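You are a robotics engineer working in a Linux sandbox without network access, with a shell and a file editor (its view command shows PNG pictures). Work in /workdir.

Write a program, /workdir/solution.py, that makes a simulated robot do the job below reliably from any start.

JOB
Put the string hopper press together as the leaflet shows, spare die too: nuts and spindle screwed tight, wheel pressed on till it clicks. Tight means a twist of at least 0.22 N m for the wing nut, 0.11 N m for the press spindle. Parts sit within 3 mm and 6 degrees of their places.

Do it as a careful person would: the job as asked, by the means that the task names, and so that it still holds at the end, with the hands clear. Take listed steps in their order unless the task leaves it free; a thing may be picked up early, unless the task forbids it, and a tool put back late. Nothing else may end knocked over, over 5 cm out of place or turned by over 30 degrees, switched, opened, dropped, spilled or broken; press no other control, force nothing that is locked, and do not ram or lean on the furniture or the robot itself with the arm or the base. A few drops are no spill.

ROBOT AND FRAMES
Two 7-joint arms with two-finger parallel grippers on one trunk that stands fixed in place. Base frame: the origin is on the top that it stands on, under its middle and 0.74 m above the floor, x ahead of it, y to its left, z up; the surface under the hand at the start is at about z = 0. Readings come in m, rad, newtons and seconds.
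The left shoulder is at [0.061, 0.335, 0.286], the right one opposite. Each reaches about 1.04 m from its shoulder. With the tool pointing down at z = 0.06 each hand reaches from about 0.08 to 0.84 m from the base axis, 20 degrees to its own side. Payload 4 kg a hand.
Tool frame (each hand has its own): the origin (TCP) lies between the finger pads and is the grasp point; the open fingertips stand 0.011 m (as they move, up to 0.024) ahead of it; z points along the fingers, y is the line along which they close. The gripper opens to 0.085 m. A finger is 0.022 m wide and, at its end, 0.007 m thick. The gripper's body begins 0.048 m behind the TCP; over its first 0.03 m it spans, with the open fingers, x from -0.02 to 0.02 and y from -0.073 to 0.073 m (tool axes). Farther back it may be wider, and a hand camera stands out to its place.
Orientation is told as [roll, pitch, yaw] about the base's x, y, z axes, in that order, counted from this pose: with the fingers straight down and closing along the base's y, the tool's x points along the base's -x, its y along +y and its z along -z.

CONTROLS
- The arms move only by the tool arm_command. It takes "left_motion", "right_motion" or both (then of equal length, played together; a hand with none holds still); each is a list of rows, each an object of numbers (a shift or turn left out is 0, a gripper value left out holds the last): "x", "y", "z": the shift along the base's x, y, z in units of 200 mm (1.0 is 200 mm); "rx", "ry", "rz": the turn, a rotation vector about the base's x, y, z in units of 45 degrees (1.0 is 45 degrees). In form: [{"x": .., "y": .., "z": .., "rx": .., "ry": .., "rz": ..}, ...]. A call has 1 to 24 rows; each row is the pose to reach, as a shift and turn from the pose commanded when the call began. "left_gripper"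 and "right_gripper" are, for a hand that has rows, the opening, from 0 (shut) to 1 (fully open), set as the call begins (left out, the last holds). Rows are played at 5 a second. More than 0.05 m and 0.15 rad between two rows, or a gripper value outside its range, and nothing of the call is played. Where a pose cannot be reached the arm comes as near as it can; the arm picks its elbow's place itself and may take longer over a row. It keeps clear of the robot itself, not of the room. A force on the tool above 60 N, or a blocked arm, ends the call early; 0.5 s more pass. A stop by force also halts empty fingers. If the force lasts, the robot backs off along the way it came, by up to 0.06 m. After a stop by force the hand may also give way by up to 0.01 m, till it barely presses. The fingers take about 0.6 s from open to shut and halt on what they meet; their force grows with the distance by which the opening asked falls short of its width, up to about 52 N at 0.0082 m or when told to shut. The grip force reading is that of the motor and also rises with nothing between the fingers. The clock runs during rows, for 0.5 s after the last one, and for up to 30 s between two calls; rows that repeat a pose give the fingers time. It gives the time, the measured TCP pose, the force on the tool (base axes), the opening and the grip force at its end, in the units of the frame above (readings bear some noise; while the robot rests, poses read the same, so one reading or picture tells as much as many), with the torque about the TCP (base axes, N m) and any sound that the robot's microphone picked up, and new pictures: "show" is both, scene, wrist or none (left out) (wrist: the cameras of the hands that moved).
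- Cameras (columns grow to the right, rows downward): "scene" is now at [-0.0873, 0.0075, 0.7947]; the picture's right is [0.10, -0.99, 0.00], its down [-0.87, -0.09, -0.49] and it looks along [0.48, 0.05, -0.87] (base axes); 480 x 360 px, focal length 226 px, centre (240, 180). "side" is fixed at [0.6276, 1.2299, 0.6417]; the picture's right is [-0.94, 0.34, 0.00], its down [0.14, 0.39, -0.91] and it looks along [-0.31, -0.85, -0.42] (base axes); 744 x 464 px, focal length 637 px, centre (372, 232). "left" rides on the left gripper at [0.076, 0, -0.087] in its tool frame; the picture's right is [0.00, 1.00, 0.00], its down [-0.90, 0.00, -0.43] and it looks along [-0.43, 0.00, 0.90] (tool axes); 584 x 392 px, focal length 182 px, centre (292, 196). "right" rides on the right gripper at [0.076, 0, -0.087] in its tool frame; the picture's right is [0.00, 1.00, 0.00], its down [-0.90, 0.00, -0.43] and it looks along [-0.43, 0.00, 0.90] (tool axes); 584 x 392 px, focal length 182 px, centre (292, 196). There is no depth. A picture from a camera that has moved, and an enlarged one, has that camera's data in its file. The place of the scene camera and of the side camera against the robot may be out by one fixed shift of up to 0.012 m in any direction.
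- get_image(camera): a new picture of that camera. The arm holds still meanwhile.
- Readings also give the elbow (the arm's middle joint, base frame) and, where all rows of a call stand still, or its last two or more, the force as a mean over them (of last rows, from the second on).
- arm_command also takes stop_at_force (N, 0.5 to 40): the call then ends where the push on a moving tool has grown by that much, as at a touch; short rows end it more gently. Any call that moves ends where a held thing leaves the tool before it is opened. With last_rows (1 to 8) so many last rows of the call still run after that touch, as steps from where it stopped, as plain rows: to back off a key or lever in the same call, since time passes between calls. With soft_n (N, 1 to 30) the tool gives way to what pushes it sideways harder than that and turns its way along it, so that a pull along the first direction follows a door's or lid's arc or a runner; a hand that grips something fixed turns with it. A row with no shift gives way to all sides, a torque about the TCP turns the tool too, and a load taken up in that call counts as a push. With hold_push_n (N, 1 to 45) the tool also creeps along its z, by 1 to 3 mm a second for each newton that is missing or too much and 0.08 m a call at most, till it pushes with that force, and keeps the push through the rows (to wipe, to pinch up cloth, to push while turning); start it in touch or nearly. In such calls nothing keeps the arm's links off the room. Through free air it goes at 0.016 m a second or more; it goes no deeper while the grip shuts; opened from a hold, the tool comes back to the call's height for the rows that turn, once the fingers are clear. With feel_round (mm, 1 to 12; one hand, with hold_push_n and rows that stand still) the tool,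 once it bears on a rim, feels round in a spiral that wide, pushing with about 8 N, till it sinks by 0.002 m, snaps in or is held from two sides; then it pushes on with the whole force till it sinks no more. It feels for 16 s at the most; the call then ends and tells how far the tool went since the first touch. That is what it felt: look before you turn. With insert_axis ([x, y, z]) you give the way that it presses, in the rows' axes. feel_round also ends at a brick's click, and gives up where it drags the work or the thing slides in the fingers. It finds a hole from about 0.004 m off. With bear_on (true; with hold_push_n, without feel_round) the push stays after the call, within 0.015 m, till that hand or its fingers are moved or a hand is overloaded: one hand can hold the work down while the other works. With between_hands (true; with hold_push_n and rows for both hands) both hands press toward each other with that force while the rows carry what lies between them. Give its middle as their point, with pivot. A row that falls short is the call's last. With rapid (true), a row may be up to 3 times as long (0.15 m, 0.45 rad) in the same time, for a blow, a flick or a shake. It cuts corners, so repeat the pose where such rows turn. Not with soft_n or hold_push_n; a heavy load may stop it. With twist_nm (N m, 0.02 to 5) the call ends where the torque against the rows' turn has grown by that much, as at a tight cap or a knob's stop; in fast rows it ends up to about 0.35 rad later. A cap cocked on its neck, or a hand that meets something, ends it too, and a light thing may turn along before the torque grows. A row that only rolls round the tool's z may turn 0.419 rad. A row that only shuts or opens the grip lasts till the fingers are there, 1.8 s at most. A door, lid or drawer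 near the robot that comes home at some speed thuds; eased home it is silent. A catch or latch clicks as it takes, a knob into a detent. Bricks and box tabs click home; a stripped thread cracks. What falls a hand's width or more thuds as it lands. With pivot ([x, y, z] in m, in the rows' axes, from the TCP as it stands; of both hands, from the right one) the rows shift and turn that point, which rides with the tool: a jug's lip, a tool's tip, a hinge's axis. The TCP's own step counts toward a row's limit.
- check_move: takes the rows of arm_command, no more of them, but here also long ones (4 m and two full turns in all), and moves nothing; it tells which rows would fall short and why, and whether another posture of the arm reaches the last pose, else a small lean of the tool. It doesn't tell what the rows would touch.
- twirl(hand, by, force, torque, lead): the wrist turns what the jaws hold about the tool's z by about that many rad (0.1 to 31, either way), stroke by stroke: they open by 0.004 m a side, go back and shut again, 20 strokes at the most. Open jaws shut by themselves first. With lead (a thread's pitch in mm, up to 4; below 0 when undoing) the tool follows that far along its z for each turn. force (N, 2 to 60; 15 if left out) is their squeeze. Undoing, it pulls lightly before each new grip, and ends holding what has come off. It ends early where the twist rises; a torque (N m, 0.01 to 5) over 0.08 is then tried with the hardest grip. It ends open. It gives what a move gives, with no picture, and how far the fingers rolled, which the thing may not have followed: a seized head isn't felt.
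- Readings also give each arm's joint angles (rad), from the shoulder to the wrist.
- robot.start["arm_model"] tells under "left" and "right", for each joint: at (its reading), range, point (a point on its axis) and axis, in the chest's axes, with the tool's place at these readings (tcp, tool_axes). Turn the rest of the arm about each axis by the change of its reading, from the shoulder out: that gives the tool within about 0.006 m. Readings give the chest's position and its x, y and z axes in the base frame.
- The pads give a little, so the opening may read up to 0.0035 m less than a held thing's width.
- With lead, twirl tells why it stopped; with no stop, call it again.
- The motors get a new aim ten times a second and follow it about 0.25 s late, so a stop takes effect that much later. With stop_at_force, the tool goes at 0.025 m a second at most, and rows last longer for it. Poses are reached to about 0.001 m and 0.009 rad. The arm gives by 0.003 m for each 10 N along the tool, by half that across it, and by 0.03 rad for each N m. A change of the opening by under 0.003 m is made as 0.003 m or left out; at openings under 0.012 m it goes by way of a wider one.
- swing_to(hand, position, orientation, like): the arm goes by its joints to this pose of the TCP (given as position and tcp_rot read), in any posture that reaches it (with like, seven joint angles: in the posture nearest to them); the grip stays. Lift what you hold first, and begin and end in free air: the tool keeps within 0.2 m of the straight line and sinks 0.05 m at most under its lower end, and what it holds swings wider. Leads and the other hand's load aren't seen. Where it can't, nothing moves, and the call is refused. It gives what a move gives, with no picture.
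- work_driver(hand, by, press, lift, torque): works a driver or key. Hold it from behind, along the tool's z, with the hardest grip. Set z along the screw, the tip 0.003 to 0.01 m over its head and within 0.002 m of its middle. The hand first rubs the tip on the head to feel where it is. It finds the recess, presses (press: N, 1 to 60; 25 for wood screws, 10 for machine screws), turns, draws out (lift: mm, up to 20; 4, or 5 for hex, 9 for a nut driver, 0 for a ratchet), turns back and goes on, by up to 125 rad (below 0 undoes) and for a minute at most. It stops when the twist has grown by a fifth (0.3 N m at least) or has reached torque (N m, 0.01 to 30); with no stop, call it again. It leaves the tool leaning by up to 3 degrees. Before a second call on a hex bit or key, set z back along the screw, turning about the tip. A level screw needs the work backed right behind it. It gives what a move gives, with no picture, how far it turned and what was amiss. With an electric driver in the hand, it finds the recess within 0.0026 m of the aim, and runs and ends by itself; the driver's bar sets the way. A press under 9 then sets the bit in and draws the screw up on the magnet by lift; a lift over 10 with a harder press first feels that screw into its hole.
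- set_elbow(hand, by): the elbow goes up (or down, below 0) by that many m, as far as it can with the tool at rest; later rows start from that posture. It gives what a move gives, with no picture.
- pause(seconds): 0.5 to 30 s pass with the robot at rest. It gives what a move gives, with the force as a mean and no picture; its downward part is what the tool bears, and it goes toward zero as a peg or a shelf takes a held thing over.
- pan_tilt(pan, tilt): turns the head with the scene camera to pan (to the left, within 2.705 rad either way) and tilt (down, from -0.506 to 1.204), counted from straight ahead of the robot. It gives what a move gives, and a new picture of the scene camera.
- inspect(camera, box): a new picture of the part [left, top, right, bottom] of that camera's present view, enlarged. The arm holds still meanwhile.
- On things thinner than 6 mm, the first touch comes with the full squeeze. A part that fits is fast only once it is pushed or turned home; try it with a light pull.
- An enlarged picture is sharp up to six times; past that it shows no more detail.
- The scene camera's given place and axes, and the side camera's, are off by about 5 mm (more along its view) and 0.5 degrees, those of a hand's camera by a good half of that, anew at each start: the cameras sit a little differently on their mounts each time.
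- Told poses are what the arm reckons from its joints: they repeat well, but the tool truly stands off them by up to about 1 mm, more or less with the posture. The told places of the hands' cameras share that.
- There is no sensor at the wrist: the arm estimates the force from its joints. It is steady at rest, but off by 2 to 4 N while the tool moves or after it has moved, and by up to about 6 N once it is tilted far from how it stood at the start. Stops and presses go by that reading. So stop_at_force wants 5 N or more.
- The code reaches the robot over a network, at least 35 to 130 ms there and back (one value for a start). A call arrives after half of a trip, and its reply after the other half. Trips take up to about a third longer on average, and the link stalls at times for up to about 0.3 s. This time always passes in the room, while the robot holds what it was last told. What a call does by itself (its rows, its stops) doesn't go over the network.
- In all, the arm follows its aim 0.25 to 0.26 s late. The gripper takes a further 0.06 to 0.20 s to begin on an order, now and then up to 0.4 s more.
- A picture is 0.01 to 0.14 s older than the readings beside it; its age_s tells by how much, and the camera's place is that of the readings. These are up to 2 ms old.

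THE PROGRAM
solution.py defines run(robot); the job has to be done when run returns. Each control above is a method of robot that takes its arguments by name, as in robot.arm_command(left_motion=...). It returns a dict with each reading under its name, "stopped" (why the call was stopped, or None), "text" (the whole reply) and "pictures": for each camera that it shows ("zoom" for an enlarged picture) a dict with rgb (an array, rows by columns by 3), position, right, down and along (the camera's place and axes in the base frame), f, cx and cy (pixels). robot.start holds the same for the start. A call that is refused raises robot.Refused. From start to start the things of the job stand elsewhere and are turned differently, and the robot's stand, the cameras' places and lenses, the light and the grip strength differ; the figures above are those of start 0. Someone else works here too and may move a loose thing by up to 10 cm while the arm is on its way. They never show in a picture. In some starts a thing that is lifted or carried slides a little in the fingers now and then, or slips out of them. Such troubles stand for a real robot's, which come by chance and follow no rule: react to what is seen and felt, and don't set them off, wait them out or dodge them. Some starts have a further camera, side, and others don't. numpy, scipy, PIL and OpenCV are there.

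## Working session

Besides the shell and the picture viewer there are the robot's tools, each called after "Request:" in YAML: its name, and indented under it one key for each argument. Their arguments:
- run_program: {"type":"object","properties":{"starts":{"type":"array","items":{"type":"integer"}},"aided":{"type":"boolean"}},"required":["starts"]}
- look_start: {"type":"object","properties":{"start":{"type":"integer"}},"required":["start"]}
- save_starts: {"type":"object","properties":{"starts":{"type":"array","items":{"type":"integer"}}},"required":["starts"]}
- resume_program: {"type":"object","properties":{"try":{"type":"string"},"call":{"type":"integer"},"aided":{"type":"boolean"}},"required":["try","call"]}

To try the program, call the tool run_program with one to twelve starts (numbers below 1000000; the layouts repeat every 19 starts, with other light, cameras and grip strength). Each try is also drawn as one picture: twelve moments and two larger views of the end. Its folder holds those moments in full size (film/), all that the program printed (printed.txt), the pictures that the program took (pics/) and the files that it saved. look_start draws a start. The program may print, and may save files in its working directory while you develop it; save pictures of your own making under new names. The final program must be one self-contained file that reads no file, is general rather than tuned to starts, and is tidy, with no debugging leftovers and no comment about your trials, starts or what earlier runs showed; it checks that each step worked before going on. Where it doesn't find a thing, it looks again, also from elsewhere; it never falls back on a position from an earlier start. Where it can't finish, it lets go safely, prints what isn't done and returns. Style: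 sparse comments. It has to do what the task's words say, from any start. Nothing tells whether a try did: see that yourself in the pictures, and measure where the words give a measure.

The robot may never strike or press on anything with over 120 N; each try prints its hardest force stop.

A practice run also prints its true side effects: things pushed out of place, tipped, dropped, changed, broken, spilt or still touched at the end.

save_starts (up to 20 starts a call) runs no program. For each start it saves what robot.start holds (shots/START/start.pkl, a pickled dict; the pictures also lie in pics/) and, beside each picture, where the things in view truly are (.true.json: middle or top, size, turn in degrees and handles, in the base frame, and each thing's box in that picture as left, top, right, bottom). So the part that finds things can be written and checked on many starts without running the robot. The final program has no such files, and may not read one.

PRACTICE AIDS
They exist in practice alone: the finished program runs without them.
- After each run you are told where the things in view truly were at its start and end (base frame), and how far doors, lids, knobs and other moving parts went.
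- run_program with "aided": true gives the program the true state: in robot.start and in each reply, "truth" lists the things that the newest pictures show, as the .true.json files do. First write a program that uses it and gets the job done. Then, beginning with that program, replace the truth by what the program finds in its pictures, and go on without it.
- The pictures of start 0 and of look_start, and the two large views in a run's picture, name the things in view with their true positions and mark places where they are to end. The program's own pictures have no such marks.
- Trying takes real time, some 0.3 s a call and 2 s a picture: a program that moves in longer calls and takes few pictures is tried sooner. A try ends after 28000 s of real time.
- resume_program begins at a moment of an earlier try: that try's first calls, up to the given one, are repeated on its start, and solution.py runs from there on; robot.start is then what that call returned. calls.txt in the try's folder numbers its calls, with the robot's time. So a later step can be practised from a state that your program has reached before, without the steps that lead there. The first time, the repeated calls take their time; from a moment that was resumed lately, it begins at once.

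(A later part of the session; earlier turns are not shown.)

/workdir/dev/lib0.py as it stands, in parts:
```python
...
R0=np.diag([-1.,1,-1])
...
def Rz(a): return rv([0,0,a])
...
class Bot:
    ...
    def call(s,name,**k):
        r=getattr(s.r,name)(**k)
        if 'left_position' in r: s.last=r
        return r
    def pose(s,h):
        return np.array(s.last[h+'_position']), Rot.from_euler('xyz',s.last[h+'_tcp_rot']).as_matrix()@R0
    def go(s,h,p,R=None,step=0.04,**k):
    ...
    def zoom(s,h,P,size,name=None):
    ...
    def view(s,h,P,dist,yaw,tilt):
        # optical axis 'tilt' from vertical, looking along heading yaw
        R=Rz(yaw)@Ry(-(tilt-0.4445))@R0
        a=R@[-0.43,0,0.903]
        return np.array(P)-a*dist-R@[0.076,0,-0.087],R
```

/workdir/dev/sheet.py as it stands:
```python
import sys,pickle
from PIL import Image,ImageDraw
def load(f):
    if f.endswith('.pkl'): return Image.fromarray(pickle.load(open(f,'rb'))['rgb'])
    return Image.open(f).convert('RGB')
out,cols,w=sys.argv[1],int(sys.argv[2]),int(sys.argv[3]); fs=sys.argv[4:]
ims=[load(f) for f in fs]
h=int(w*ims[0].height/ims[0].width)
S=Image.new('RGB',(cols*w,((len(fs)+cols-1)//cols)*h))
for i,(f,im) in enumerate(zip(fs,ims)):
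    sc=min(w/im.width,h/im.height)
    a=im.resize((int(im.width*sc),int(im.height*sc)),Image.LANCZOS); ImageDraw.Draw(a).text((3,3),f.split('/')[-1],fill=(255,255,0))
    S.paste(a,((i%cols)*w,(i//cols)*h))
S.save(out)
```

View /workdir/pics/a.png

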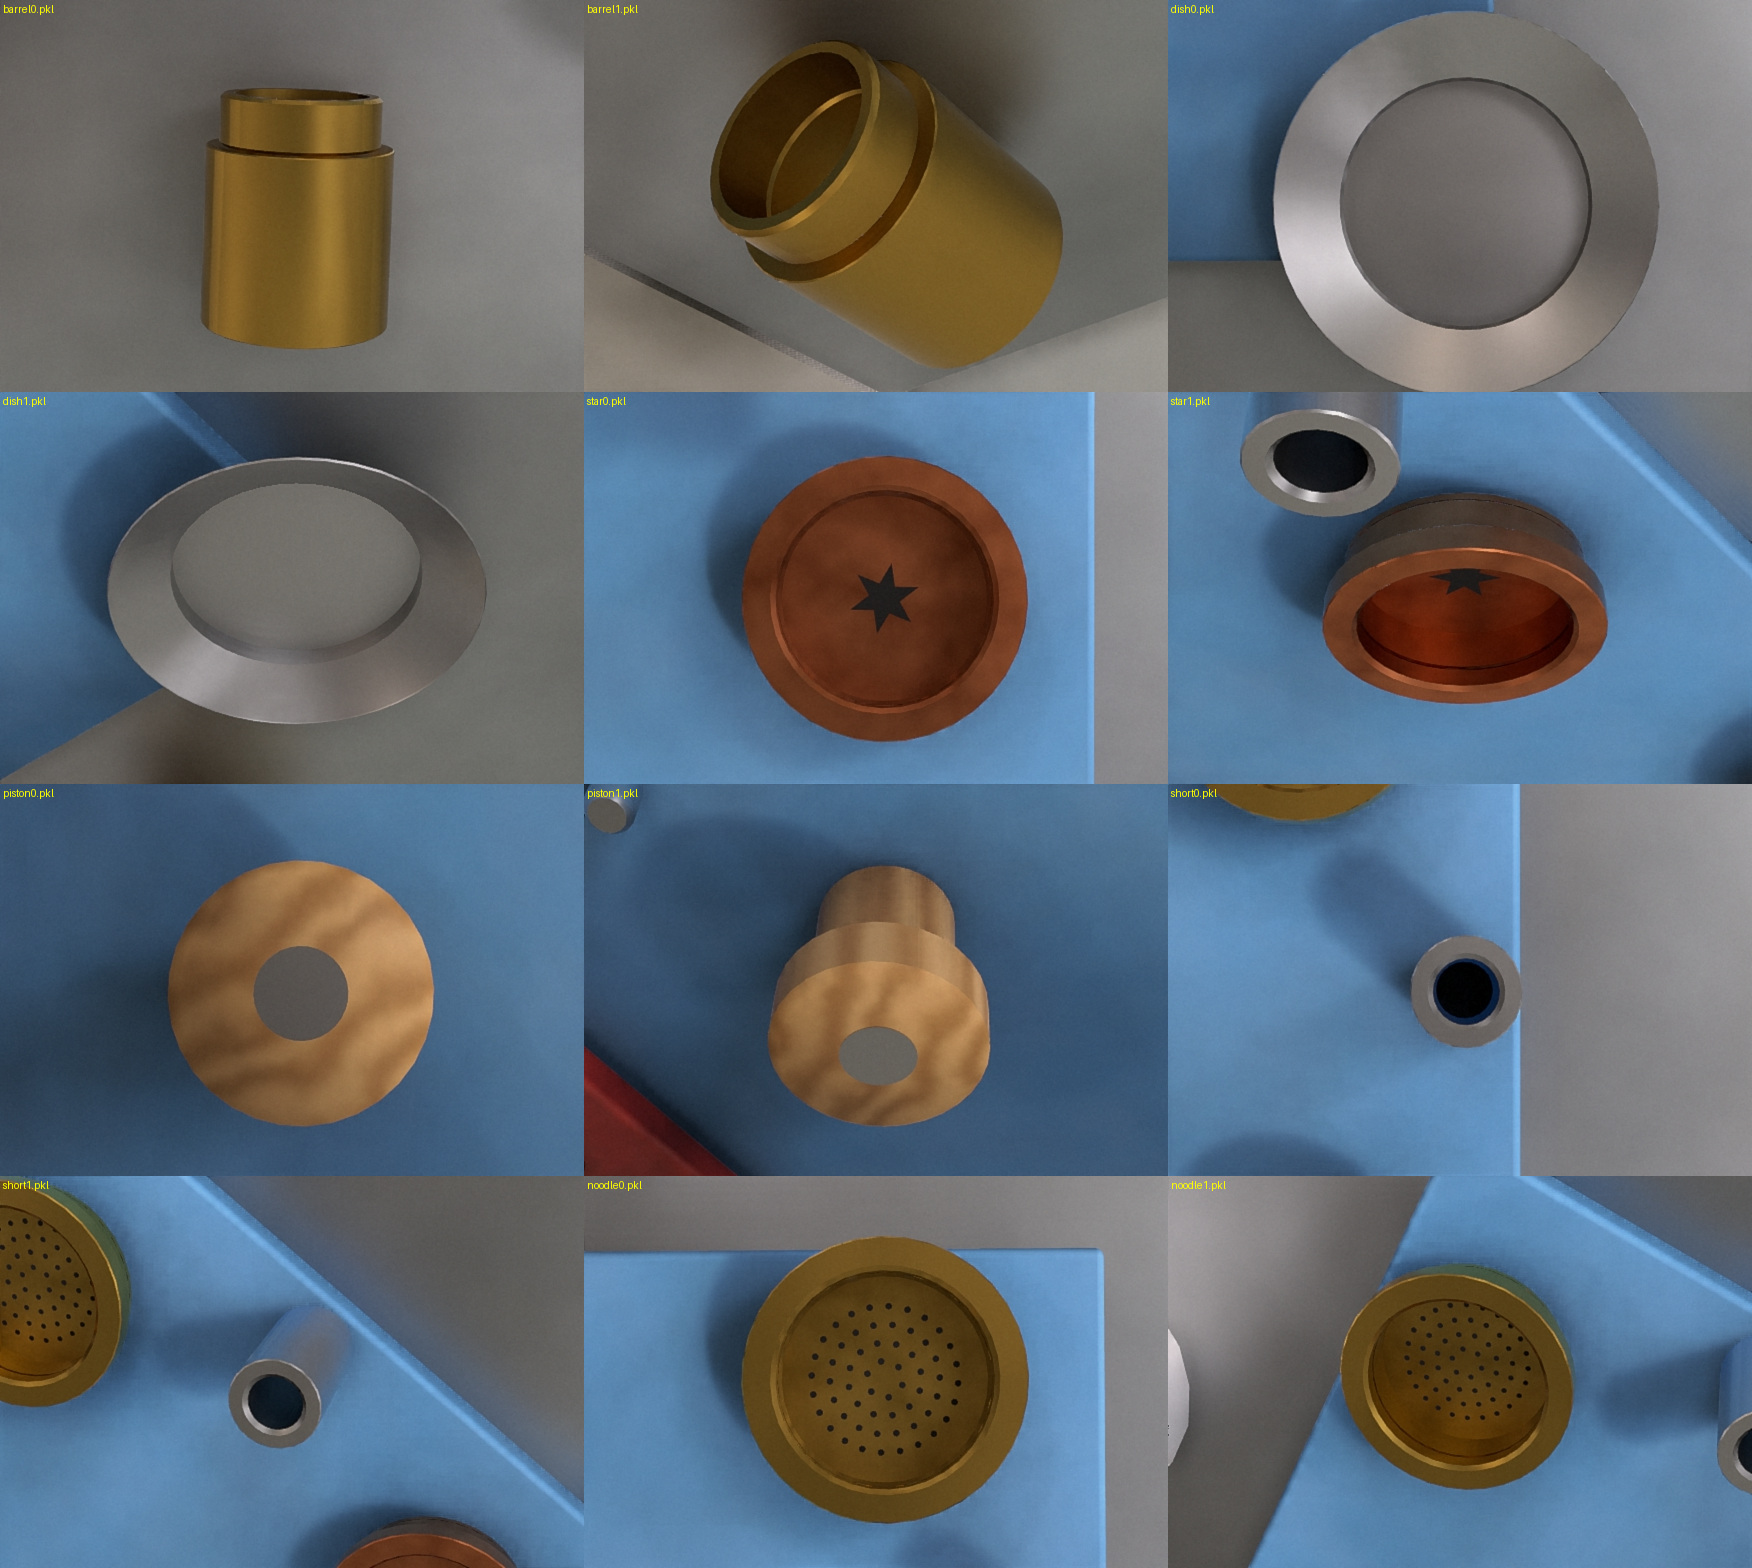

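View /workdir/pics/b.png

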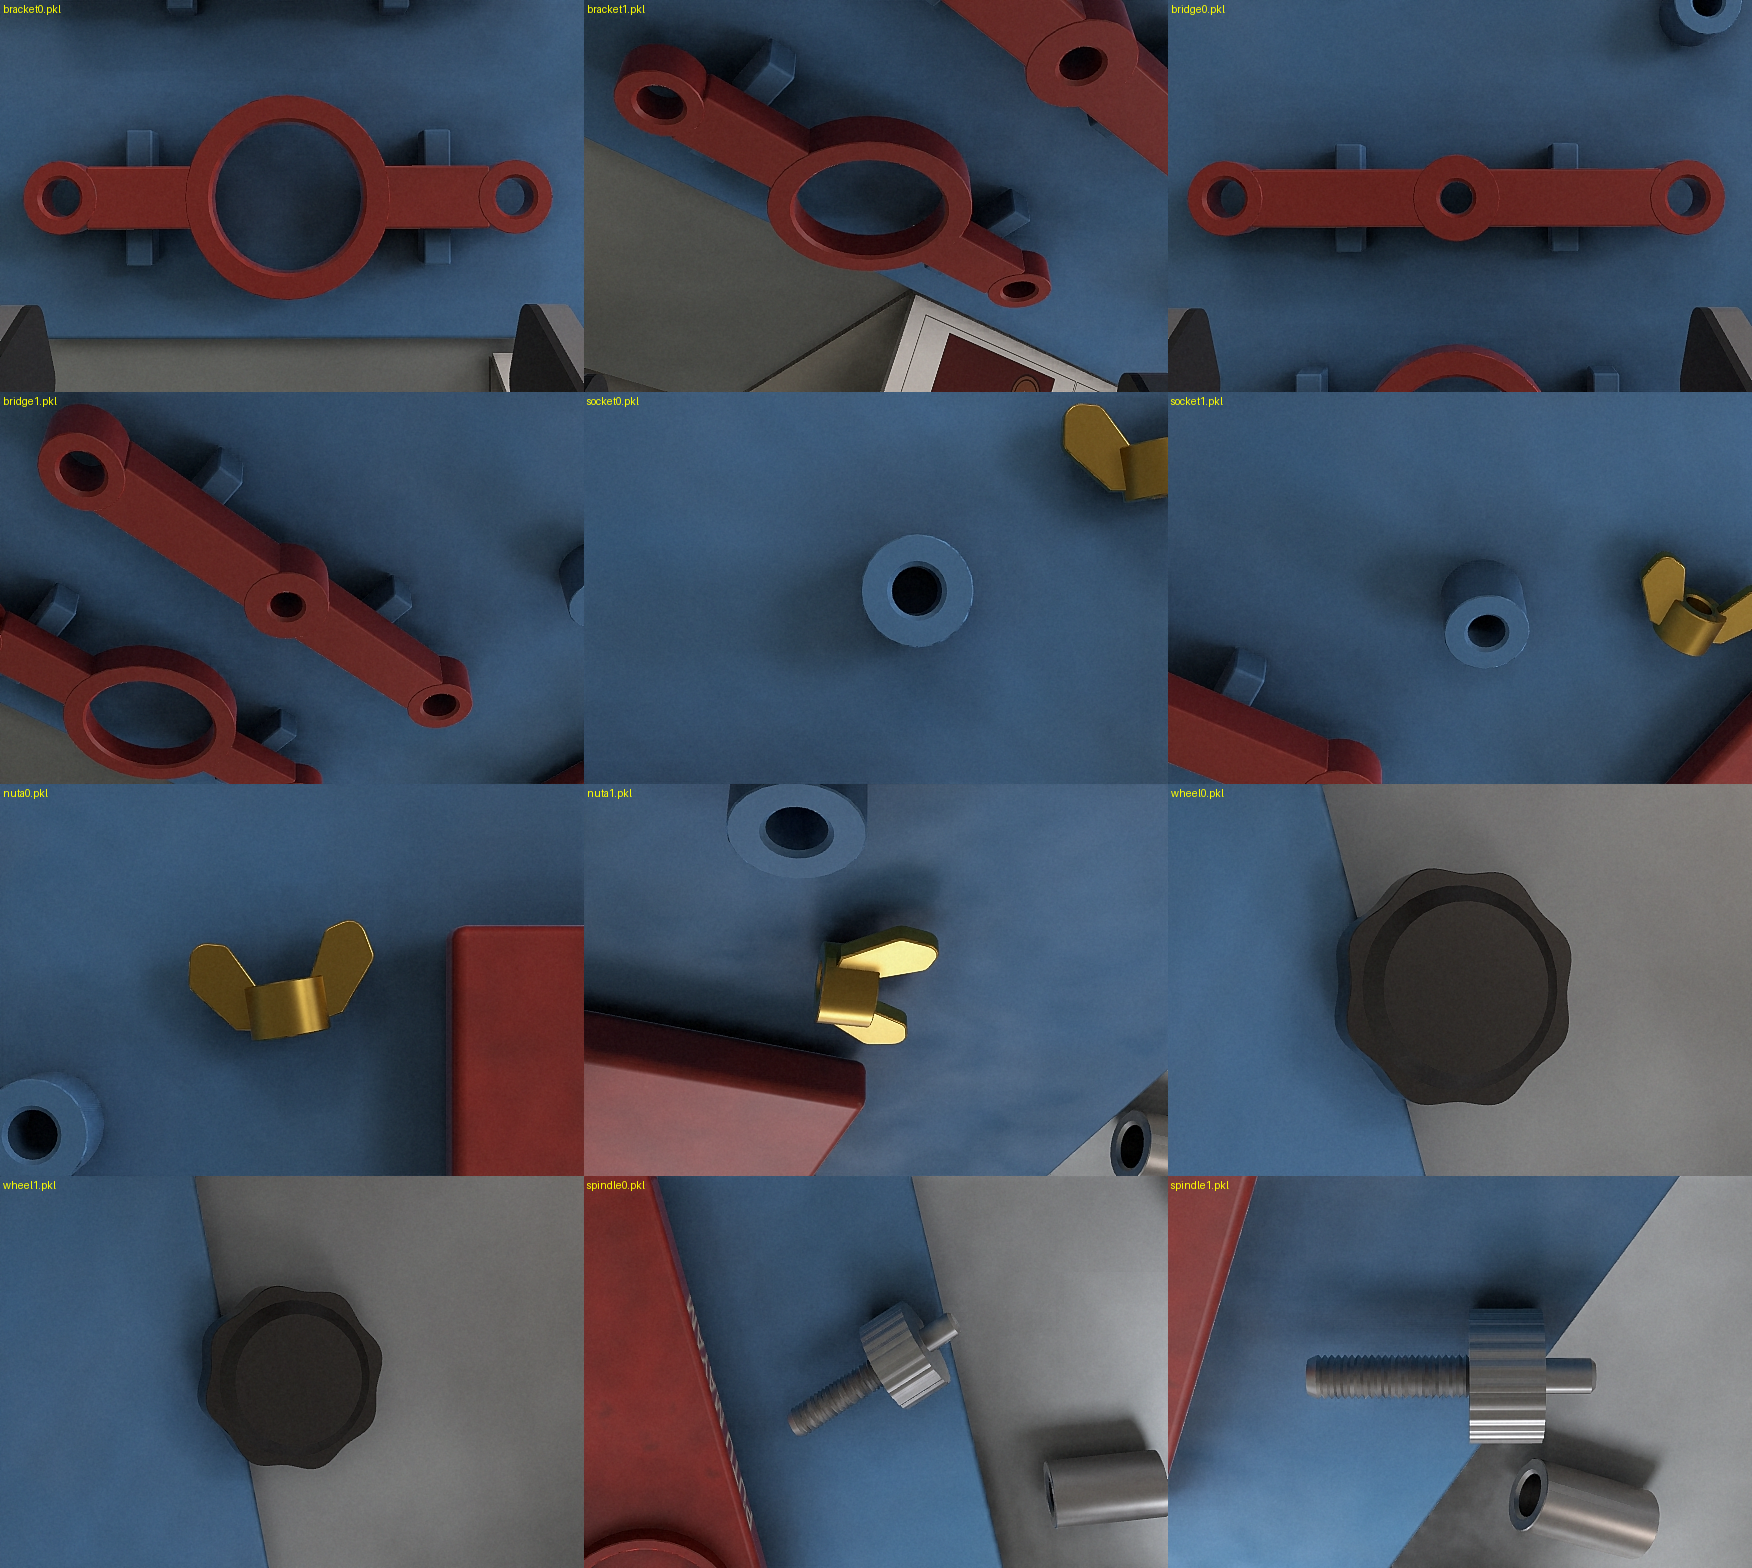

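```bash
cd /workdir; cat > dev/meas.py <<'E'
import numpy as np,pickle,json,cv2
from PIL import Image
def loadpic(f):
    if f.endswith('.pkl'): return pickle.load(open(f,'rb'))
    d={k:(np.array(v) if isinstance(v,list) else v) for k,v in json.load(open(f[:-4]+'.json')).items()}
    d['rgb']=np.array(Image.open(f).convert('RGB')); return d
def proj(c,P):
    d=np.asarray(P)-c['position']; z=d@c['along']
    return np.stack([c['cx']+c['f']*(d@c['right'])/z,c['cy']+c['f']*(d@c['down'])/z],-1)
def rect(c,O,ex,ey,half,n=580,grid=0.005):
    t=(np.arange(n)+.5-n/2)*2*half/n
    P=np.array(O)+t[None,:,None]*np.array(ex)+t[:,None,None]*np.array(ey)
    uv=(proj(c,P)-0.5).astype('f4')
    im=cv2.remap(c['rgb'],uv[...,0],uv[...,1],cv2.INTER_CUBIC)
    ov=im.copy()
    for k in range(-int(half/grid),int(half/grid)+1):
        x=int(round(n/2+k*grid*n/2/half-.5))
        col=(255,255,255) if k%2==0 else (160,160,160)
        cv2.line(ov,(x,0),(x,n),col,1); cv2.line(ov,(0,x),(n,x),col,1)
    im=cv2.addWeighted(im,.75,ov,.25,0)
    for k in range(-int(half/grid),int(half/grid)+1):
        x=int(round(n/2+k*grid*n/2/half-.5))
        if k%2==0:
            cv2.putText(im,str(int(round(k*grid*1000))),(x-8,10),0,.35,(255,255,0)); cv2.putText(im,str(int(round(k*grid*1000))),(0,x+4),0,.35,(255,255,0))
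    return im
def sheet(ims,cols,out):
    while len(ims)%cols: ims.append(ims[0]*0)
    Image.fromarray(np.vstack([np.hstack(ims[i:i+cols]) for i in range(0,len(ims),cols)])).save(out)
E
python3 - <<'E'
import sys; sys.path.insert(0,'dev')
from meas import *
d='runs/004_start0/'
X=np.array([1.,0,0]);Y=np.array([0,1.,0]);Z=np.array([0,0,1.])
def ax(a): a=np.radians(a); return np.array([np.cos(a),np.sin(a),0]),np.array([np.sin(a),-np.cos(a),0])
ims=[rect(loadpic(d+'nuta0.pkl'),[0.233,-0.131,0.019],*ax(-81),0.025),
rect(loadpic(d+'spindle1.pkl'),[0.167,0.012,0.025],*ax(21),0.036),
rect(loadpic(d+'barrel0.pkl'),[0.56,0.32,0.025],*ax(-92),0.036),
rect(loadpic(d+'short0.pkl'),[0.235,0.442,0.05],*ax(0),0.015),
rect(loadpic(d+'star0.pkl'),[0.307,0.408,0.028],*ax(0),0.035),
rect(loadpic(d+'dish0.pkl'),[0.464,0.447,0.03],*ax(0),0.055),
rect(loadpic(d+'bracket0.pkl'),[0.425,-0.275,0.034],*ax(90),0.1,grid=0.01),
rect(loadpic(d+'bridge0.pkl'),[0.335,-0.275,0.038],*ax(90),0.1,grid=0.01),
rect(loadpic(d+'piston0.pkl'),[0.331,0.22,0.062],*ax(0),0.03),
]
sheet(ims,3,'pics/a.png')
E
```

```text
(no output)
```

View /workdir/pics/a.png

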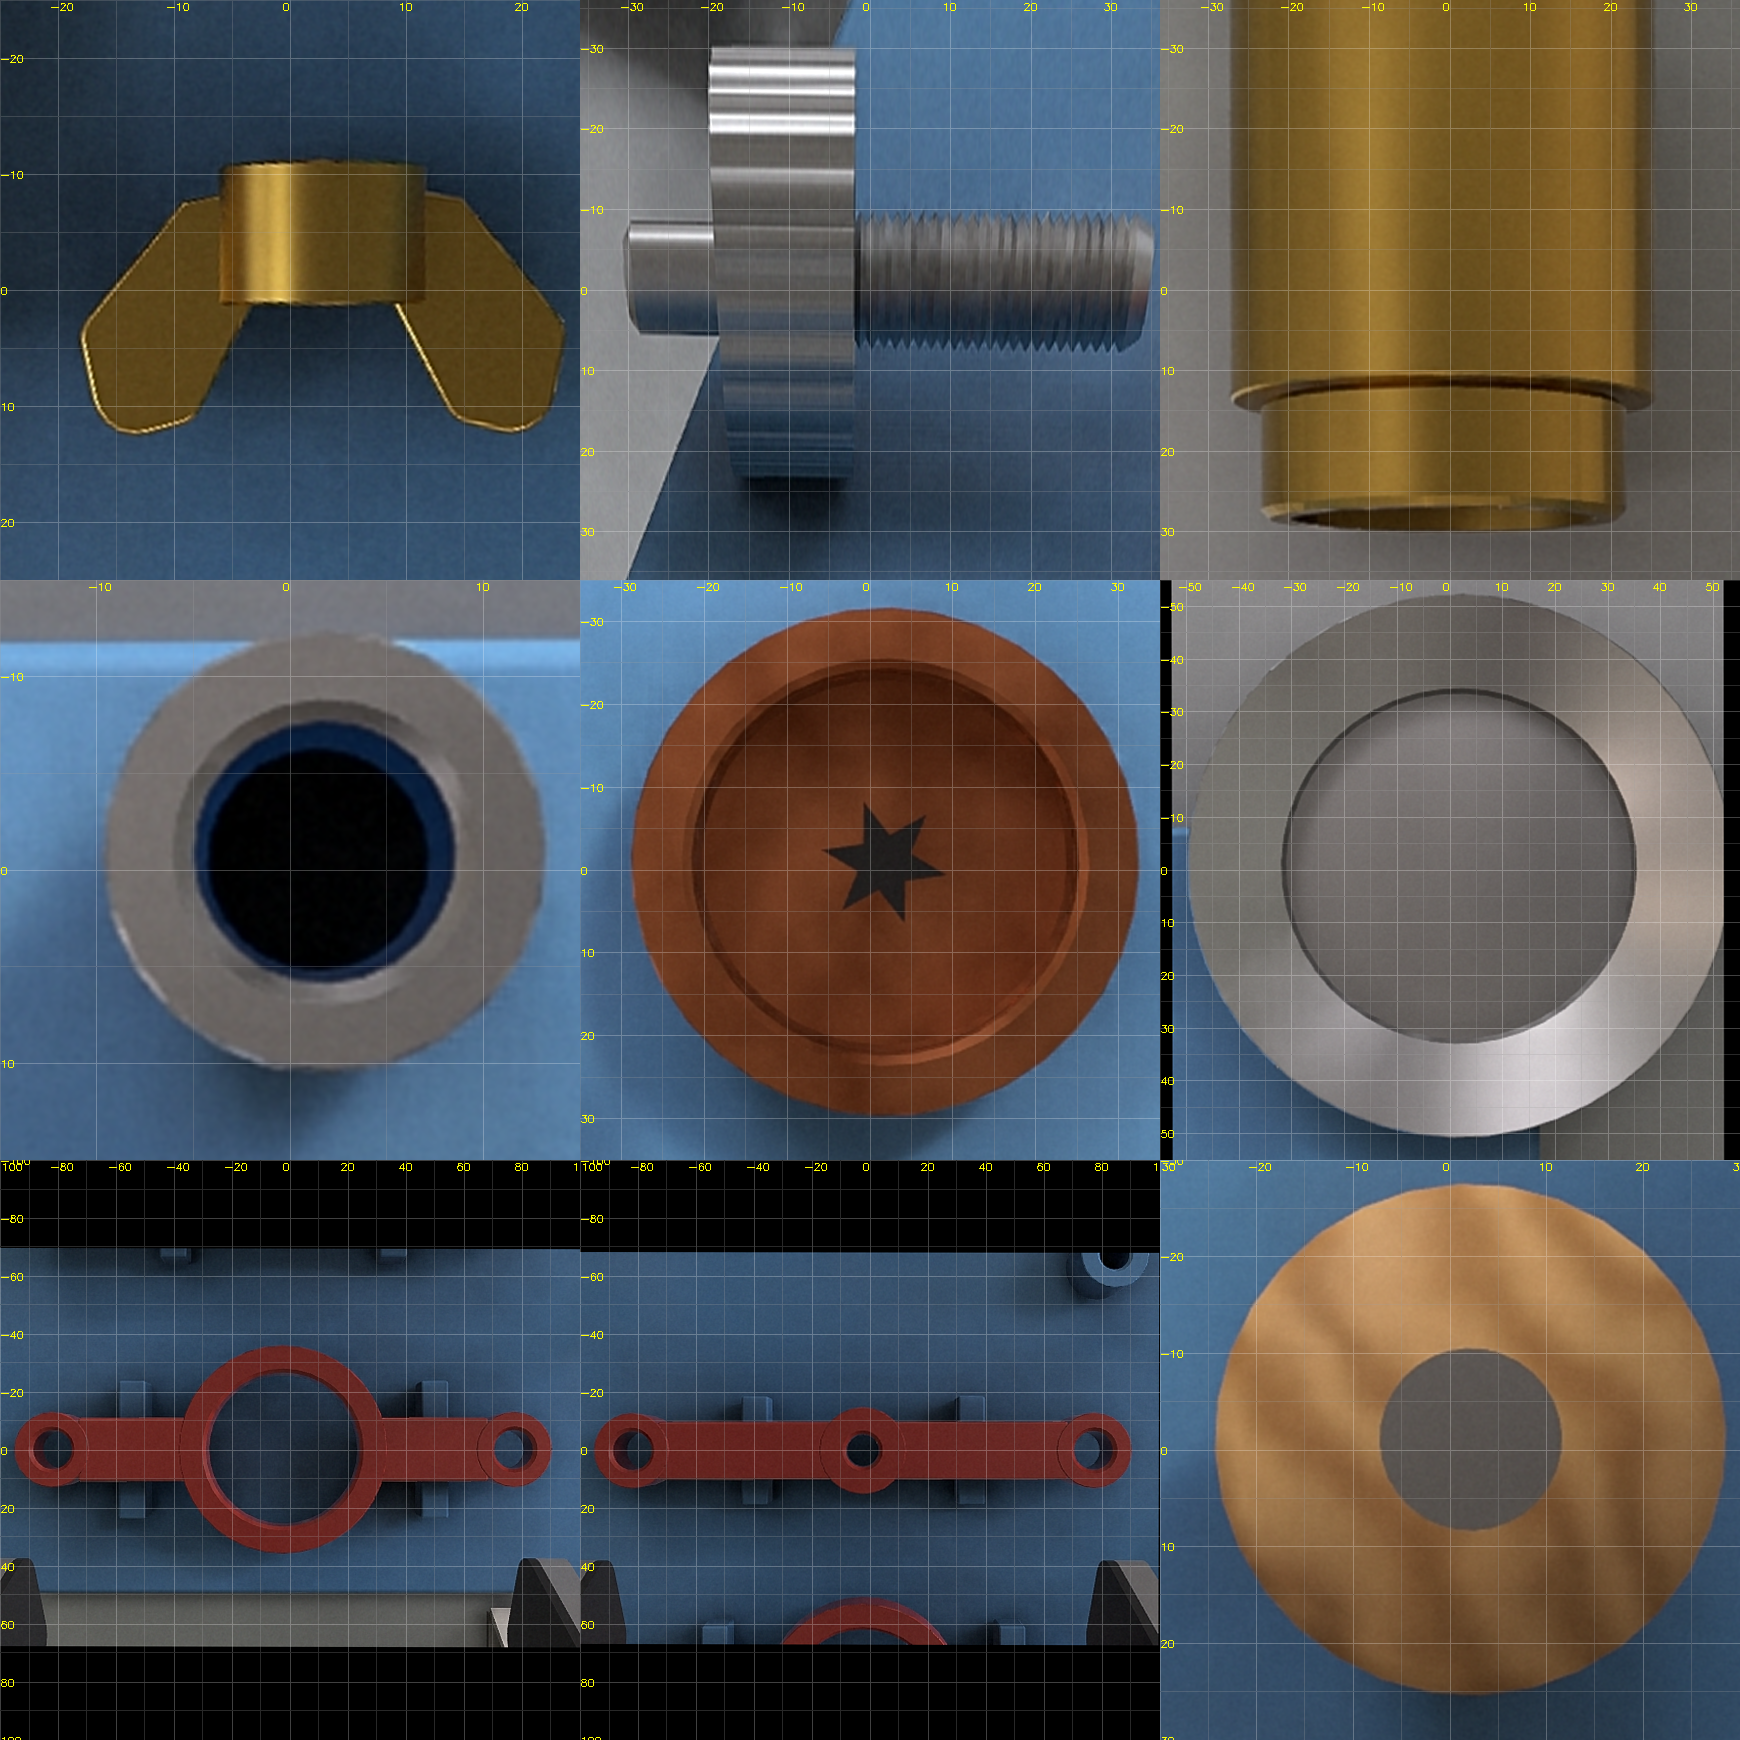

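```bash
cd /workdir; cat > dev/kin0.py <<'E'
def skew(a): return np.array([[0,-a[2],a[1]],[a[2],0,-a[0]],[-a[1],a[0],0.]])
class Chain:
    def __init__(s,start,h):
        m=start['arm_model'][h]; C=np.array(start['chest axes']).T; o=np.array(start['chest position'])
        s.at=np.array(m['at']); s.lo,s.hi=np.array(m['range']).T
        s.pt=np.array(m['point'])@C.T+o; ax=np.array(m['axis'])@C.T; s.ax=ax/np.linalg.norm(ax,axis=1)[:,None]
        s.tcp=C@m['tcp']+o; s.R=C@np.array(m['tool_axes']).T
        s.K=np.array([skew(a) for a in s.ax]); s.K2=s.K@s.K
    def fk(s,q):
        q=np.atleast_2d(q); n=len(q)
        R=np.broadcast_to(np.eye(3),(n,3,3)); t=np.zeros((n,3)); P=np.empty((n,7,3)); A=np.empty((n,7,3))
        for j in range(7):
            P[:,j]=R@s.pt[j]+t; A[:,j]=R@s.ax[j]
            d=(q[:,j]-s.at[j])[:,None,None]
            R=R@(np.eye(3)+np.sin(d)*s.K[j]+(1-np.cos(d))*s.K2[j])
            t=P[:,j]-R@s.pt[j]
        return R@s.tcp+t,R@s.R,P,A
    def ik(s,p,R,q,n=40,margin=0.05):
        q=np.array(q,float)
        for i in range(n):
            tp,tR,P,A=s.fk(q)
            e=np.c_[p-tp,0.3*Rot.from_matrix(R@tR.transpose(0,2,1)).as_rotvec()]
            J=np.concatenate([np.cross(A,tp[:,None]-P),0.3*A],2)
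            dq=(J@np.linalg.solve(J.transpose(0,2,1)@J+1e-3*np.eye(6),e[...,None]))[...,0]
            q=np.clip(q+dq/np.maximum(1,np.abs(dq).max(1)/0.5)[:,None],s.lo+margin,s.hi-margin)
        return q,np.linalg.norm(e,axis=1)
E
python3 - <<'E'
exec(open('dev/lib0.py').read()); exec(open('dev/kin0.py').read())
st=pickle.load(open('shots/0/start.pkl','rb'))
for h in ['left','right']:
    c=Chain(st,h)
    p,R,P,A=c.fk(np.zeros(7)); print(h,p,'\n',R[0],'\n',np.c_[P[0],A[0]])
c=Chain(st,'left')
print(c.fk([-1.747, 1.878, -2.457, 2.456, 1.054, 1.834, 3.067])[0], c.fk([-0.098, 0.806, -0.264, 1.037, 0.145, 1.7, 3.007])[2])
rng=np.random.default_rng(0)
for h,y in [('left',0.1),('right',-0.1)]:
  c=Chain(st,h)
  q,e=c.ik(np.array([0.35,y,0.2]),R0,rng.uniform(c.lo,c.hi,(300,7)))
  q=q[e<1e-3]; el=c.fk(q)[2][:,3]; o=np.argsort(-el[:,2])
  print(np.c_[q,el][o[:12]].round(2))
E
```

```text
left [[0.0598 0.3287 1.3306]] 
 [[-1.     -0.0002  0.    ]
 [ 0.0002 -1.      0.    ]
 [ 0.      0.      1.    ]] 
 [[ 0.0599  0.33    0.1576  0.      0.     -1.    ]
 [ 0.0599  0.3353  0.2859  0.      1.      0.    ]
 [ 0.0599  0.3417  0.4963 -0.      0.      1.    ]
 [ 0.0599  0.3354  0.7067  0.0002  1.     -0.    ]
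 [ 0.0599  0.329   0.9151 -0.      0.0001  1.    ]
 [ 0.0599  0.3288  1.0211  0.0001  1.     -0.0001]
 [ 0.0599  0.3287  1.1885  0.      0.      1.    ]]
right [[ 0.0601 -0.3287  1.3305]] 
 [[-1.      0.0002  0.0002]
 [-0.0002 -1.     -0.0001]
 [ 0.0002 -0.0001  1.    ]] 
 [[ 0.0599 -0.33    0.1576  0.      0.      1.    ]
 [ 0.0599 -0.3353  0.2859 -0.0001  1.      0.    ]
 [ 0.0599 -0.3417  0.4964 -0.0001 -0.     -1.    ]
 [ 0.06   -0.3354  0.7067 -0.0002  1.     -0.    ]
 [ 0.06   -0.329   0.9151 -0.0002  0.     -1.    ]
 [ 0.06   -0.3288  1.021  -0.0003  1.      0.    ]
 [ 0.06   -0.3286  1.1884 -0.0002  0.0001 -1.    ]]
[[0.2401 0.4635 0.1176]] [[[0.0599 0.33   0.1576]
  [0.0594 0.3353 0.2859]
  [0.2098 0.3565 0.4316]
  [0.3604 0.3651 0.5785]
  [0.5599 0.3315 0.5282]
  [0.6615 0.3174 0.5019]
  [0.5991 0.3173 0.3466]]]
[[-2.65 -0.27  3.    1.92  0.05  0.95  2.49  0.15  0.26  0.69]
 [-2.65 -0.27  3.    1.92  0.05  0.95  2.49  0.15  0.26  0.69]
 [-2.65 -0.27  3.    1.92  0.05  0.95  2.49  0.15  0.26  0.69]
 [ 0.83  0.27  0.2   1.92 -0.07  0.96  2.55  0.14  0.25  0.69]
 [-2.43 -0.27 -3.    1.91 -0.05  0.96  2.59  0.14  0.24  0.69]
 [-2.43 -0.27 -3.    1.91 -0.05  0.96  2.59  0.14  0.24  0.69]
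 [-2.43 -0.27 -3.    1.91 -0.05  0.96  2.59  0.14  0.24  0.69]
 [ 0.53  0.28 -0.17  1.91  0.06  0.96  2.41  0.16  0.28  0.69]
 [-2.86 -0.29  2.74  1.93  0.14  0.96  2.39  0.17  0.28  0.69]
 [ 0.95  0.28  0.35  1.92 -0.12  0.96  2.6   0.13  0.24  0.69]
 [-2.36 -0.28 -2.92  1.91 -0.08  0.96  2.62  0.13  0.23  0.69]
 [-2.9  -0.29  2.68  1.93  0.16  0.96  2.37  0.17  0.28  0.69]]
[[-2.65 -0.27  3.    1.92  0.05  0.95  2.49  0.15 -0.26  0.69]
 [-2.65 -0.27  3.    1.92  0.05  0.95  2.49  0.15 -0.26  0.69]
 [-2.65 -0.27  3.    1.92  0.05  0.95  2.49  0.15 -0.26  0.69]
 [-2.66 -0.27  2.99  1.92  0.05  0.95  2.48  0.15 -0.26  0.69]
 [ 0.81  0.27  0.18  1.92 -0.06  0.96  2.54  0.14 -0.25  0.69]
 [ 0.84  0.27  0.21  1.92 -0.07  0.96  2.55  0.14 -0.25  0.69]
 [ 0.84  0.27  0.22  1.92 -0.07  0.96  2.55  0.14 -0.25  0.69]
 [ 0.57  0.28 -0.12  1.91  0.04  0.96  2.43  0.16 -0.27  0.69]
 [-2.43 -0.27 -3.    1.91 -0.05  0.96  2.59  0.14 -0.24  0.69]
 [-2.43 -0.27 -3.    1.91 -0.05  0.96  2.59  0.14 -0.24  0.69]
 [ 0.97  0.28  0.38  1.92 -0.13  0.96  2.61  0.13 -0.24  0.69]
 [ 1.    0.28  0.42  1.92  3.   -0.96 -0.52  0.13 -0.23  0.69]]
```

```bash
cd /workdir; cat >> dev/kin0.py <<'E'
def euler(R): return Rot.from_matrix(R@R0.T).as_euler('xyz').tolist()
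def swing(b,h,p,R,near=0.3):
    c=Chain(b.r.start,h); rng=np.random.default_rng(0); q0=np.array(b.last[h+'_joint angles'])
    q,e=c.ik(np.array(p),R,np.r_[q0[None],q0+rng.normal(0,1,(200,7))],margin=0.15)
    q=q[e<1e-3]
    if not len(q): print('NO IK',p); return
    el=c.fk(q)[2][:,3]
    q=q[np.argmax(el[:,2]*3-near*np.abs(q-q0).max(1))]
    t0=b.last['time_s']
    try:
        r=b.call('swing_to',hand=h,position=[float(x) for x in p],orientation=euler(R),like=q.tolist())
        print('swing',q0,'->',q.round(2),'got',r[h+'_joint angles'],'dt',r['time_s']-t0,r['stopped'],b.pose(h)[0]-p)
        print(r['text'].split('time_s')[0])
    except b.r.Refused as ex: print('REFUSED',ex,q0,q)
E
cat dev/lib0.py dev/kin0.py > solution.py; cat >> solution.py <<'E'
def run(robot):
    b=Bot(robot)
    D=np.pi/180
    swing(b,'right',[0.35,-0.45,0.35],R0)
    p,R=b.view('left',[0.31,0.015,0.022],0.42,0,0)
    swing(b,'left',p,R)
    b.zoom('left',[0.31,0.015,0.022],0.22,'stand0')
    b.zoom('left',[0.34,0.095,0.19],0.05,'post0')
    p,R=b.view('left',[0.34,0.095,0.17],0.2,-50*D,80*D)
    swing(b,'left',p,R)
    b.zoom('left',[0.34,0.095,0.17],0.06,'post1')
    b.zoom('left',[0.31,0.015,0.03],0.16,'stand1')
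    b.zoom('left',[0.34,0.095,0.1],0.22,'stand2')
    b.zoom('left',[0.55,0.0,0.1],0.5,'leaf')
    # gripper pictures
    swing(b,'left',[0.3,0.2,0.35],R0)
    for j,(yaw,op) in enumerate([(0,1),(90*D,1),(90*D,0.26),(90*D,0)]):
        swing(b,'left',[0.3,0.2,0.35],Rz(yaw)@R0)
        b.go('left',[0.3,0.2,0.35],left_gripper=op); b.call('pause',seconds=1)
        if j==0:
            p,R=b.view('right',[0.3,0.2,0.47],0.55,90*D,90*D)
            swing(b,'right',p,R)
        print(b.pose('left'),b.last['left_opening'])
        z=b.zoom('right',[0.3,0.2,0.48],0.36); z['tool']=b.pose('left'); pickle.dump(z,open(f'grip{j}.pkl','wb'))
    b.go('left',[0.3,0.2,0.35],left_gripper=1)
    p,R=b.view('left',[0.0,0.0,0.2],0.55,-160*D,70*D)
    swing(b,'left',p,R)
    pickle.dump(b.call('get_image',camera='left')['pictures']['left'],open('body.pkl','wb'))
    r=b.call('check_move',left_motion=[{'z':0.5},{'z':5}]); print(r)
E
```

```text
(no output)
```

Request:
run_program:
  starts: [0]

```text
start 0: the program ran to its end; ended at 37 s after 29 calls; force stops 0; side effects: none; picture: runs/005_start0/film.png
truly, at the start (base frame, m): press stand middle [0.31, 0.015, 0.101], turned -90.0 degrees; steel catch dish middle [0.464, 0.447, 0.02], turned -99.0 degrees; short spacer middle [0.098, 0.084, 0.01], turned 82.0 degrees; long spacer middle [0.18, 0.269, 0.05], turned 3.0 degrees; short spacer middle [0.235, 0.442, 0.03], turned -13.0 degrees; long spacer middle [0.088, -0.067, 0.01], turned -91.0 degrees; barrel bracket middle [0.425, -0.275, 0.028], turned -90.0 degrees; brass noodle die middle [0.169, 0.406, 0.019], turned 12.0 degrees; copper star die middle [0.307, 0.408, 0.019], turned -132.0 degrees; brass barrel middle [0.56, 0.32, 0.025],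 turned -92.0 degrees; wooden piston middle [0.331, 0.22, 0.036], turned 171.0 degrees; top bridge middle [0.335, -0.275, 0.03], turned -90.0 degrees; wing nut middle [0.215, -0.369, 0.019], turned -102.0 degrees; wing nut middle [0.233, -0.131, 0.019], turned -81.0 degrees; press spindle middle [0.167, 0.012, 0.025], turned 21.0 degrees; black hand wheel middle [0.122, -0.213, 0.015], turned 163.0 degrees
truly, at the end (base frame, m): press stand middle [0.31, 0.015, 0.101], turned -90.0 degrees; steel catch dish middle [0.464, 0.447, 0.02], turned -99.0 degrees; short spacer middle [0.098, 0.084, 0.01], turned 82.0 degrees; long spacer middle [0.18, 0.269, 0.05], turned 3.0 degrees; short spacer middle [0.235, 0.442, 0.03], turned -13.0 degrees; long spacer middle [0.088, -0.067, 0.01], turned -91.0 degrees; barrel bracket middle [0.425, -0.275, 0.028], turned -90.0 degrees; brass noodle die middle [0.169, 0.406, 0.019], turned 12.0 degrees; copper star die middle [0.307, 0.408, 0.019], turned -132.0 degrees; brass barrel middle [0.56, 0.32, 0.025], turned -92.0 degrees; wooden piston middle [0.331, 0.22, 0.036], turned 171.0 degrees; top bridge middle [0.335, -0.275, 0.03], turned -90.0 degrees; wing nut middle [0.215, -0.369, 0.019], turned -102.0 degrees; wing nut middle [0.233, -0.131, 0.019], turned -81.0 degrees; press spindle middle [0.167, 0.012, 0.025], turned 21.0 degrees; black hand wheel middle [0.122, -0.213, 0.015], turned 163.0 degrees
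e [ 0.0002 -0.0004  0.0004]

swing [ 0.11   0.377 -0.517  1.595  0.195  1.22   2.477] -> [ 0.59  0.52 -0.09  1.18 -0.23  1.79  2.45] got [0.565, 0.527, -0.147, 1.178, -0.215, 1.782, 2.429] dt 2.4 None [ 0.0003 -0.0004  0.0002]

NO IK [0.2873 0.1578 0.2162]
swing [ 0.565  0.527 -0.147  1.178 -0.215  1.782  2.429] -> [-0.04 -0.09 -0.47  1.79 -0.04  1.43  2.72] got [-0.033, -0.093, -0.464, 1.796, -0.04, 1.424, 2.716] dt 2.8 None [0.0003 0.0002 0.0002]

swing [-0.033 -0.093 -0.464  1.796 -0.04   1.424  2.716] -> [-0.03 -0.09 -0.47  1.79 -0.04  1.43  2.72] got [-0.031, -0.091, -0.464, 1.794, -0.04, 1.426, 2.714] dt 0.7000000000000011 None [ 0.0004 -0.0002  0.0001]

swing [ 1.463 -0.531  1.244  1.738  0.496  1.585  2.882] -> [ 0.91 -0.23  1.35  1.83  2.33 -1.82  1.93] got [0.942, -0.258, 1.351, 1.833, 2.342, -1.794, 1.909] dt 11.6 None [0.0002 0.0007 0.0004]

(array([0.2993, 0.2   , 0.35  ]), array([[-1.   ,  0.   ,  0.002],
       [ 0.   ,  1.   ,  0.   ],
       [-0.002,  0.   , -1.   ]])) 0.0853
swing [-0.03  -0.093 -0.464  1.796 -0.042  1.426  2.714] -> [-1.09 -0.33 -1.14  1.78 -0.3   1.51  1.57] got [-1.019, -0.276, -1.14, 1.78, -0.25, 1.484, 1.485] dt 4.300000000000001 None [0.0003 0.0002 0.0001]

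(array([0.3003, 0.2002, 0.3502]), array([[ 0.0002, -1.    , -0.002 ],
       [-1.    , -0.0002,  0.002 ],
       [-0.002 ,  0.002 , -1.    ]])) 0.0853
swing [-1.019 -0.276 -1.14   1.78  -0.25   1.484  1.487] -> [-1.02 -0.28 -1.14  1.78 -0.25  1.48  1.49] got [-1.019, -0.276, -1.14, 1.78, -0.25, 1.484, 1.487] dt 0.8999999999999986 None [0.0003 0.0002 0.0002]

(array([0.2998, 0.1994, 0.3502]), array([[ 0.0012, -1.    , -0.002 ],
       [-1.    , -0.0012,  0.002 ],
       [-0.002 ,  0.002 , -1.    ]])) 0.0224
swing [-1.018 -0.278 -1.14   1.78  -0.251  1.484  1.484] -> [-1.02 -0.28 -1.14  1.78 -0.25  1.48  1.49] got [-1.018, -0.278, -1.14, 1.78, -0.251, 1.484, 1.484] dt 0.7999999999999972 None [-0.0002 -0.0006  0.0002]

(array([0.2998, 0.2005, 0.3502]), array([[ 0.0012, -1.    , -0.002 ],
       [-1.    , -0.0012,  0.002 ],
       [-0.002 ,  0.002 , -1.    ]])) 0.0
NO IK [0.3775 0.1374 0.3795]
{'stopped': None, 'text': 'left hand would fall short: row 2 (row 2: joint 6 at its end (1 is at the shoulder); short by 0.808 m and 0.0 rad; no clear posture reaches the last pose from here)', 'left hand would fall short': 'row 2 (row 2: joint 6 at its end (1 is at the shoulder); short by 0.808 m and 0.0 rad; no clear posture reaches the last pose from here)', 'pictures': {}}
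```

```bash
cd /workdir; d=$(ls -d runs/* | tail -1); cat $d/printed.txt;  python3 dev/sheet.py pics/a.png 3 584 $d/{stand0,post0,post1,stand1,stand2,leaf,grip0,grip1,grip2,grip3,body}.pkl
```

```text
swing [ 2.096 -0.494  1.302  1.665  0.471  1.611  2.334] -> [ 1.45 -0.51  1.26  1.74  0.48  1.57  2.9 ] got [1.464, -0.531, 1.244, 1.738, 0.496, 1.585, 2.883] dt 2.4 None [ 0.0002 -0.0004  0.0004]

swing [ 0.11   0.377 -0.517  1.595  0.195  1.22   2.477] -> [ 0.59  0.52 -0.09  1.18 -0.23  1.79  2.45] got [0.565, 0.527, -0.147, 1.178, -0.215, 1.782, 2.429] dt 2.4 None [ 0.0003 -0.0004  0.0002]

NO IK [0.2873 0.1578 0.2162]
swing [ 0.565  0.527 -0.147  1.178 -0.215  1.782  2.429] -> [-0.04 -0.09 -0.47  1.79 -0.04  1.43  2.72] got [-0.033, -0.093, -0.464, 1.796, -0.04, 1.424, 2.716] dt 2.8 None [0.0003 0.0002 0.0002]

swing [-0.033 -0.093 -0.464  1.796 -0.04   1.424  2.716] -> [-0.03 -0.09 -0.47  1.79 -0.04  1.43  2.72] got [-0.031, -0.091, -0.464, 1.794, -0.04, 1.426, 2.714] dt 0.7000000000000011 None [ 0.0004 -0.0002  0.0001]

swing [ 1.463 -0.531  1.244  1.738  0.496  1.585  2.882] -> [ 0.91 -0.23  1.35  1.83  2.33 -1.82  1.93] got [0.942, -0.258, 1.351, 1.833, 2.342, -1.794, 1.909] dt 11.6 None [0.0002 0.0007 0.0004]

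(array([0.2993, 0.2   , 0.35  ]), array([[-1.   ,  0.   ,  0.002],
       [ 0.   ,  1.   ,  0.   ],
       [-0.002,  0.   , -1.   ]])) 0.0853
swing [-0.03  -0.093 -0.464  1.796 -0.042  1.426  2.714] -> [-1.09 -0.33 -1.14  1.78 -0.3   1.51  1.57] got [-1.019, -0.276, -1.14, 1.78, -0.25, 1.484, 1.485] dt 4.300000000000001 None [0.0003 0.0002 0.0001]

(array([0.3003, 0.2002, 0.3502]), array([[ 0.0002, -1.    , -0.002 ],
       [-1.    , -0.0002,  0.002 ],
       [-0.002 ,  0.002 , -1.    ]])) 0.0853
swing [-1.019 -0.276 -1.14   1.78  -0.25   1.484  1.487] -> [-1.02 -0.28 -1.14  1.78 -0.25  1.48  1.49] got [-1.019, -0.276, -1.14, 1.78, -0.25, 1.484, 1.487] dt 0.8999999999999986 None [0.0003 0.0002 0.0002]

(array([0.2998, 0.1994, 0.3502]), array([[ 0.0012, -1.    , -0.002 ],
       [-1.    , -0.0012,  0.002 ],
       [-0.002 ,  0.002 , -1.    ]])) 0.0224
swing [-1.018 -0.278 -1.14   1.78  -0.251  1.484  1.484] -> [-1.02 -0.28 -1.14  1.78 -0.25  1.48  1.49] got [-1.018, -0.278, -1.14, 1.78, -0.251, 1.484, 1.484] dt 0.7999999999999972 None [-0.0002 -0.0006  0.0002]

(array([0.2998, 0.2005, 0.3502]), array([[ 0.0012, -1.    , -0.002 ],
       [-1.    , -0.0012,  0.002 ],
       [-0.002 ,  0.002 , -1.    ]])) 0.0
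NO IK [0.3775 0.1374 0.3795]
{'stopped': None, 'text': 'left hand would fall short: row 2 (row 2: joint 6 at its end (1 is at the shoulder); short by 0.808 m and 0.0 rad; no clear posture reaches the last pose from here)', 'left hand would fall short': 'row 2 (row 2: joint 6 at its end (1 is at the shoulder); short by 0.808 m and 0.0 rad; no clear posture reaches the last pose from here)', 'pictures': {}}
```

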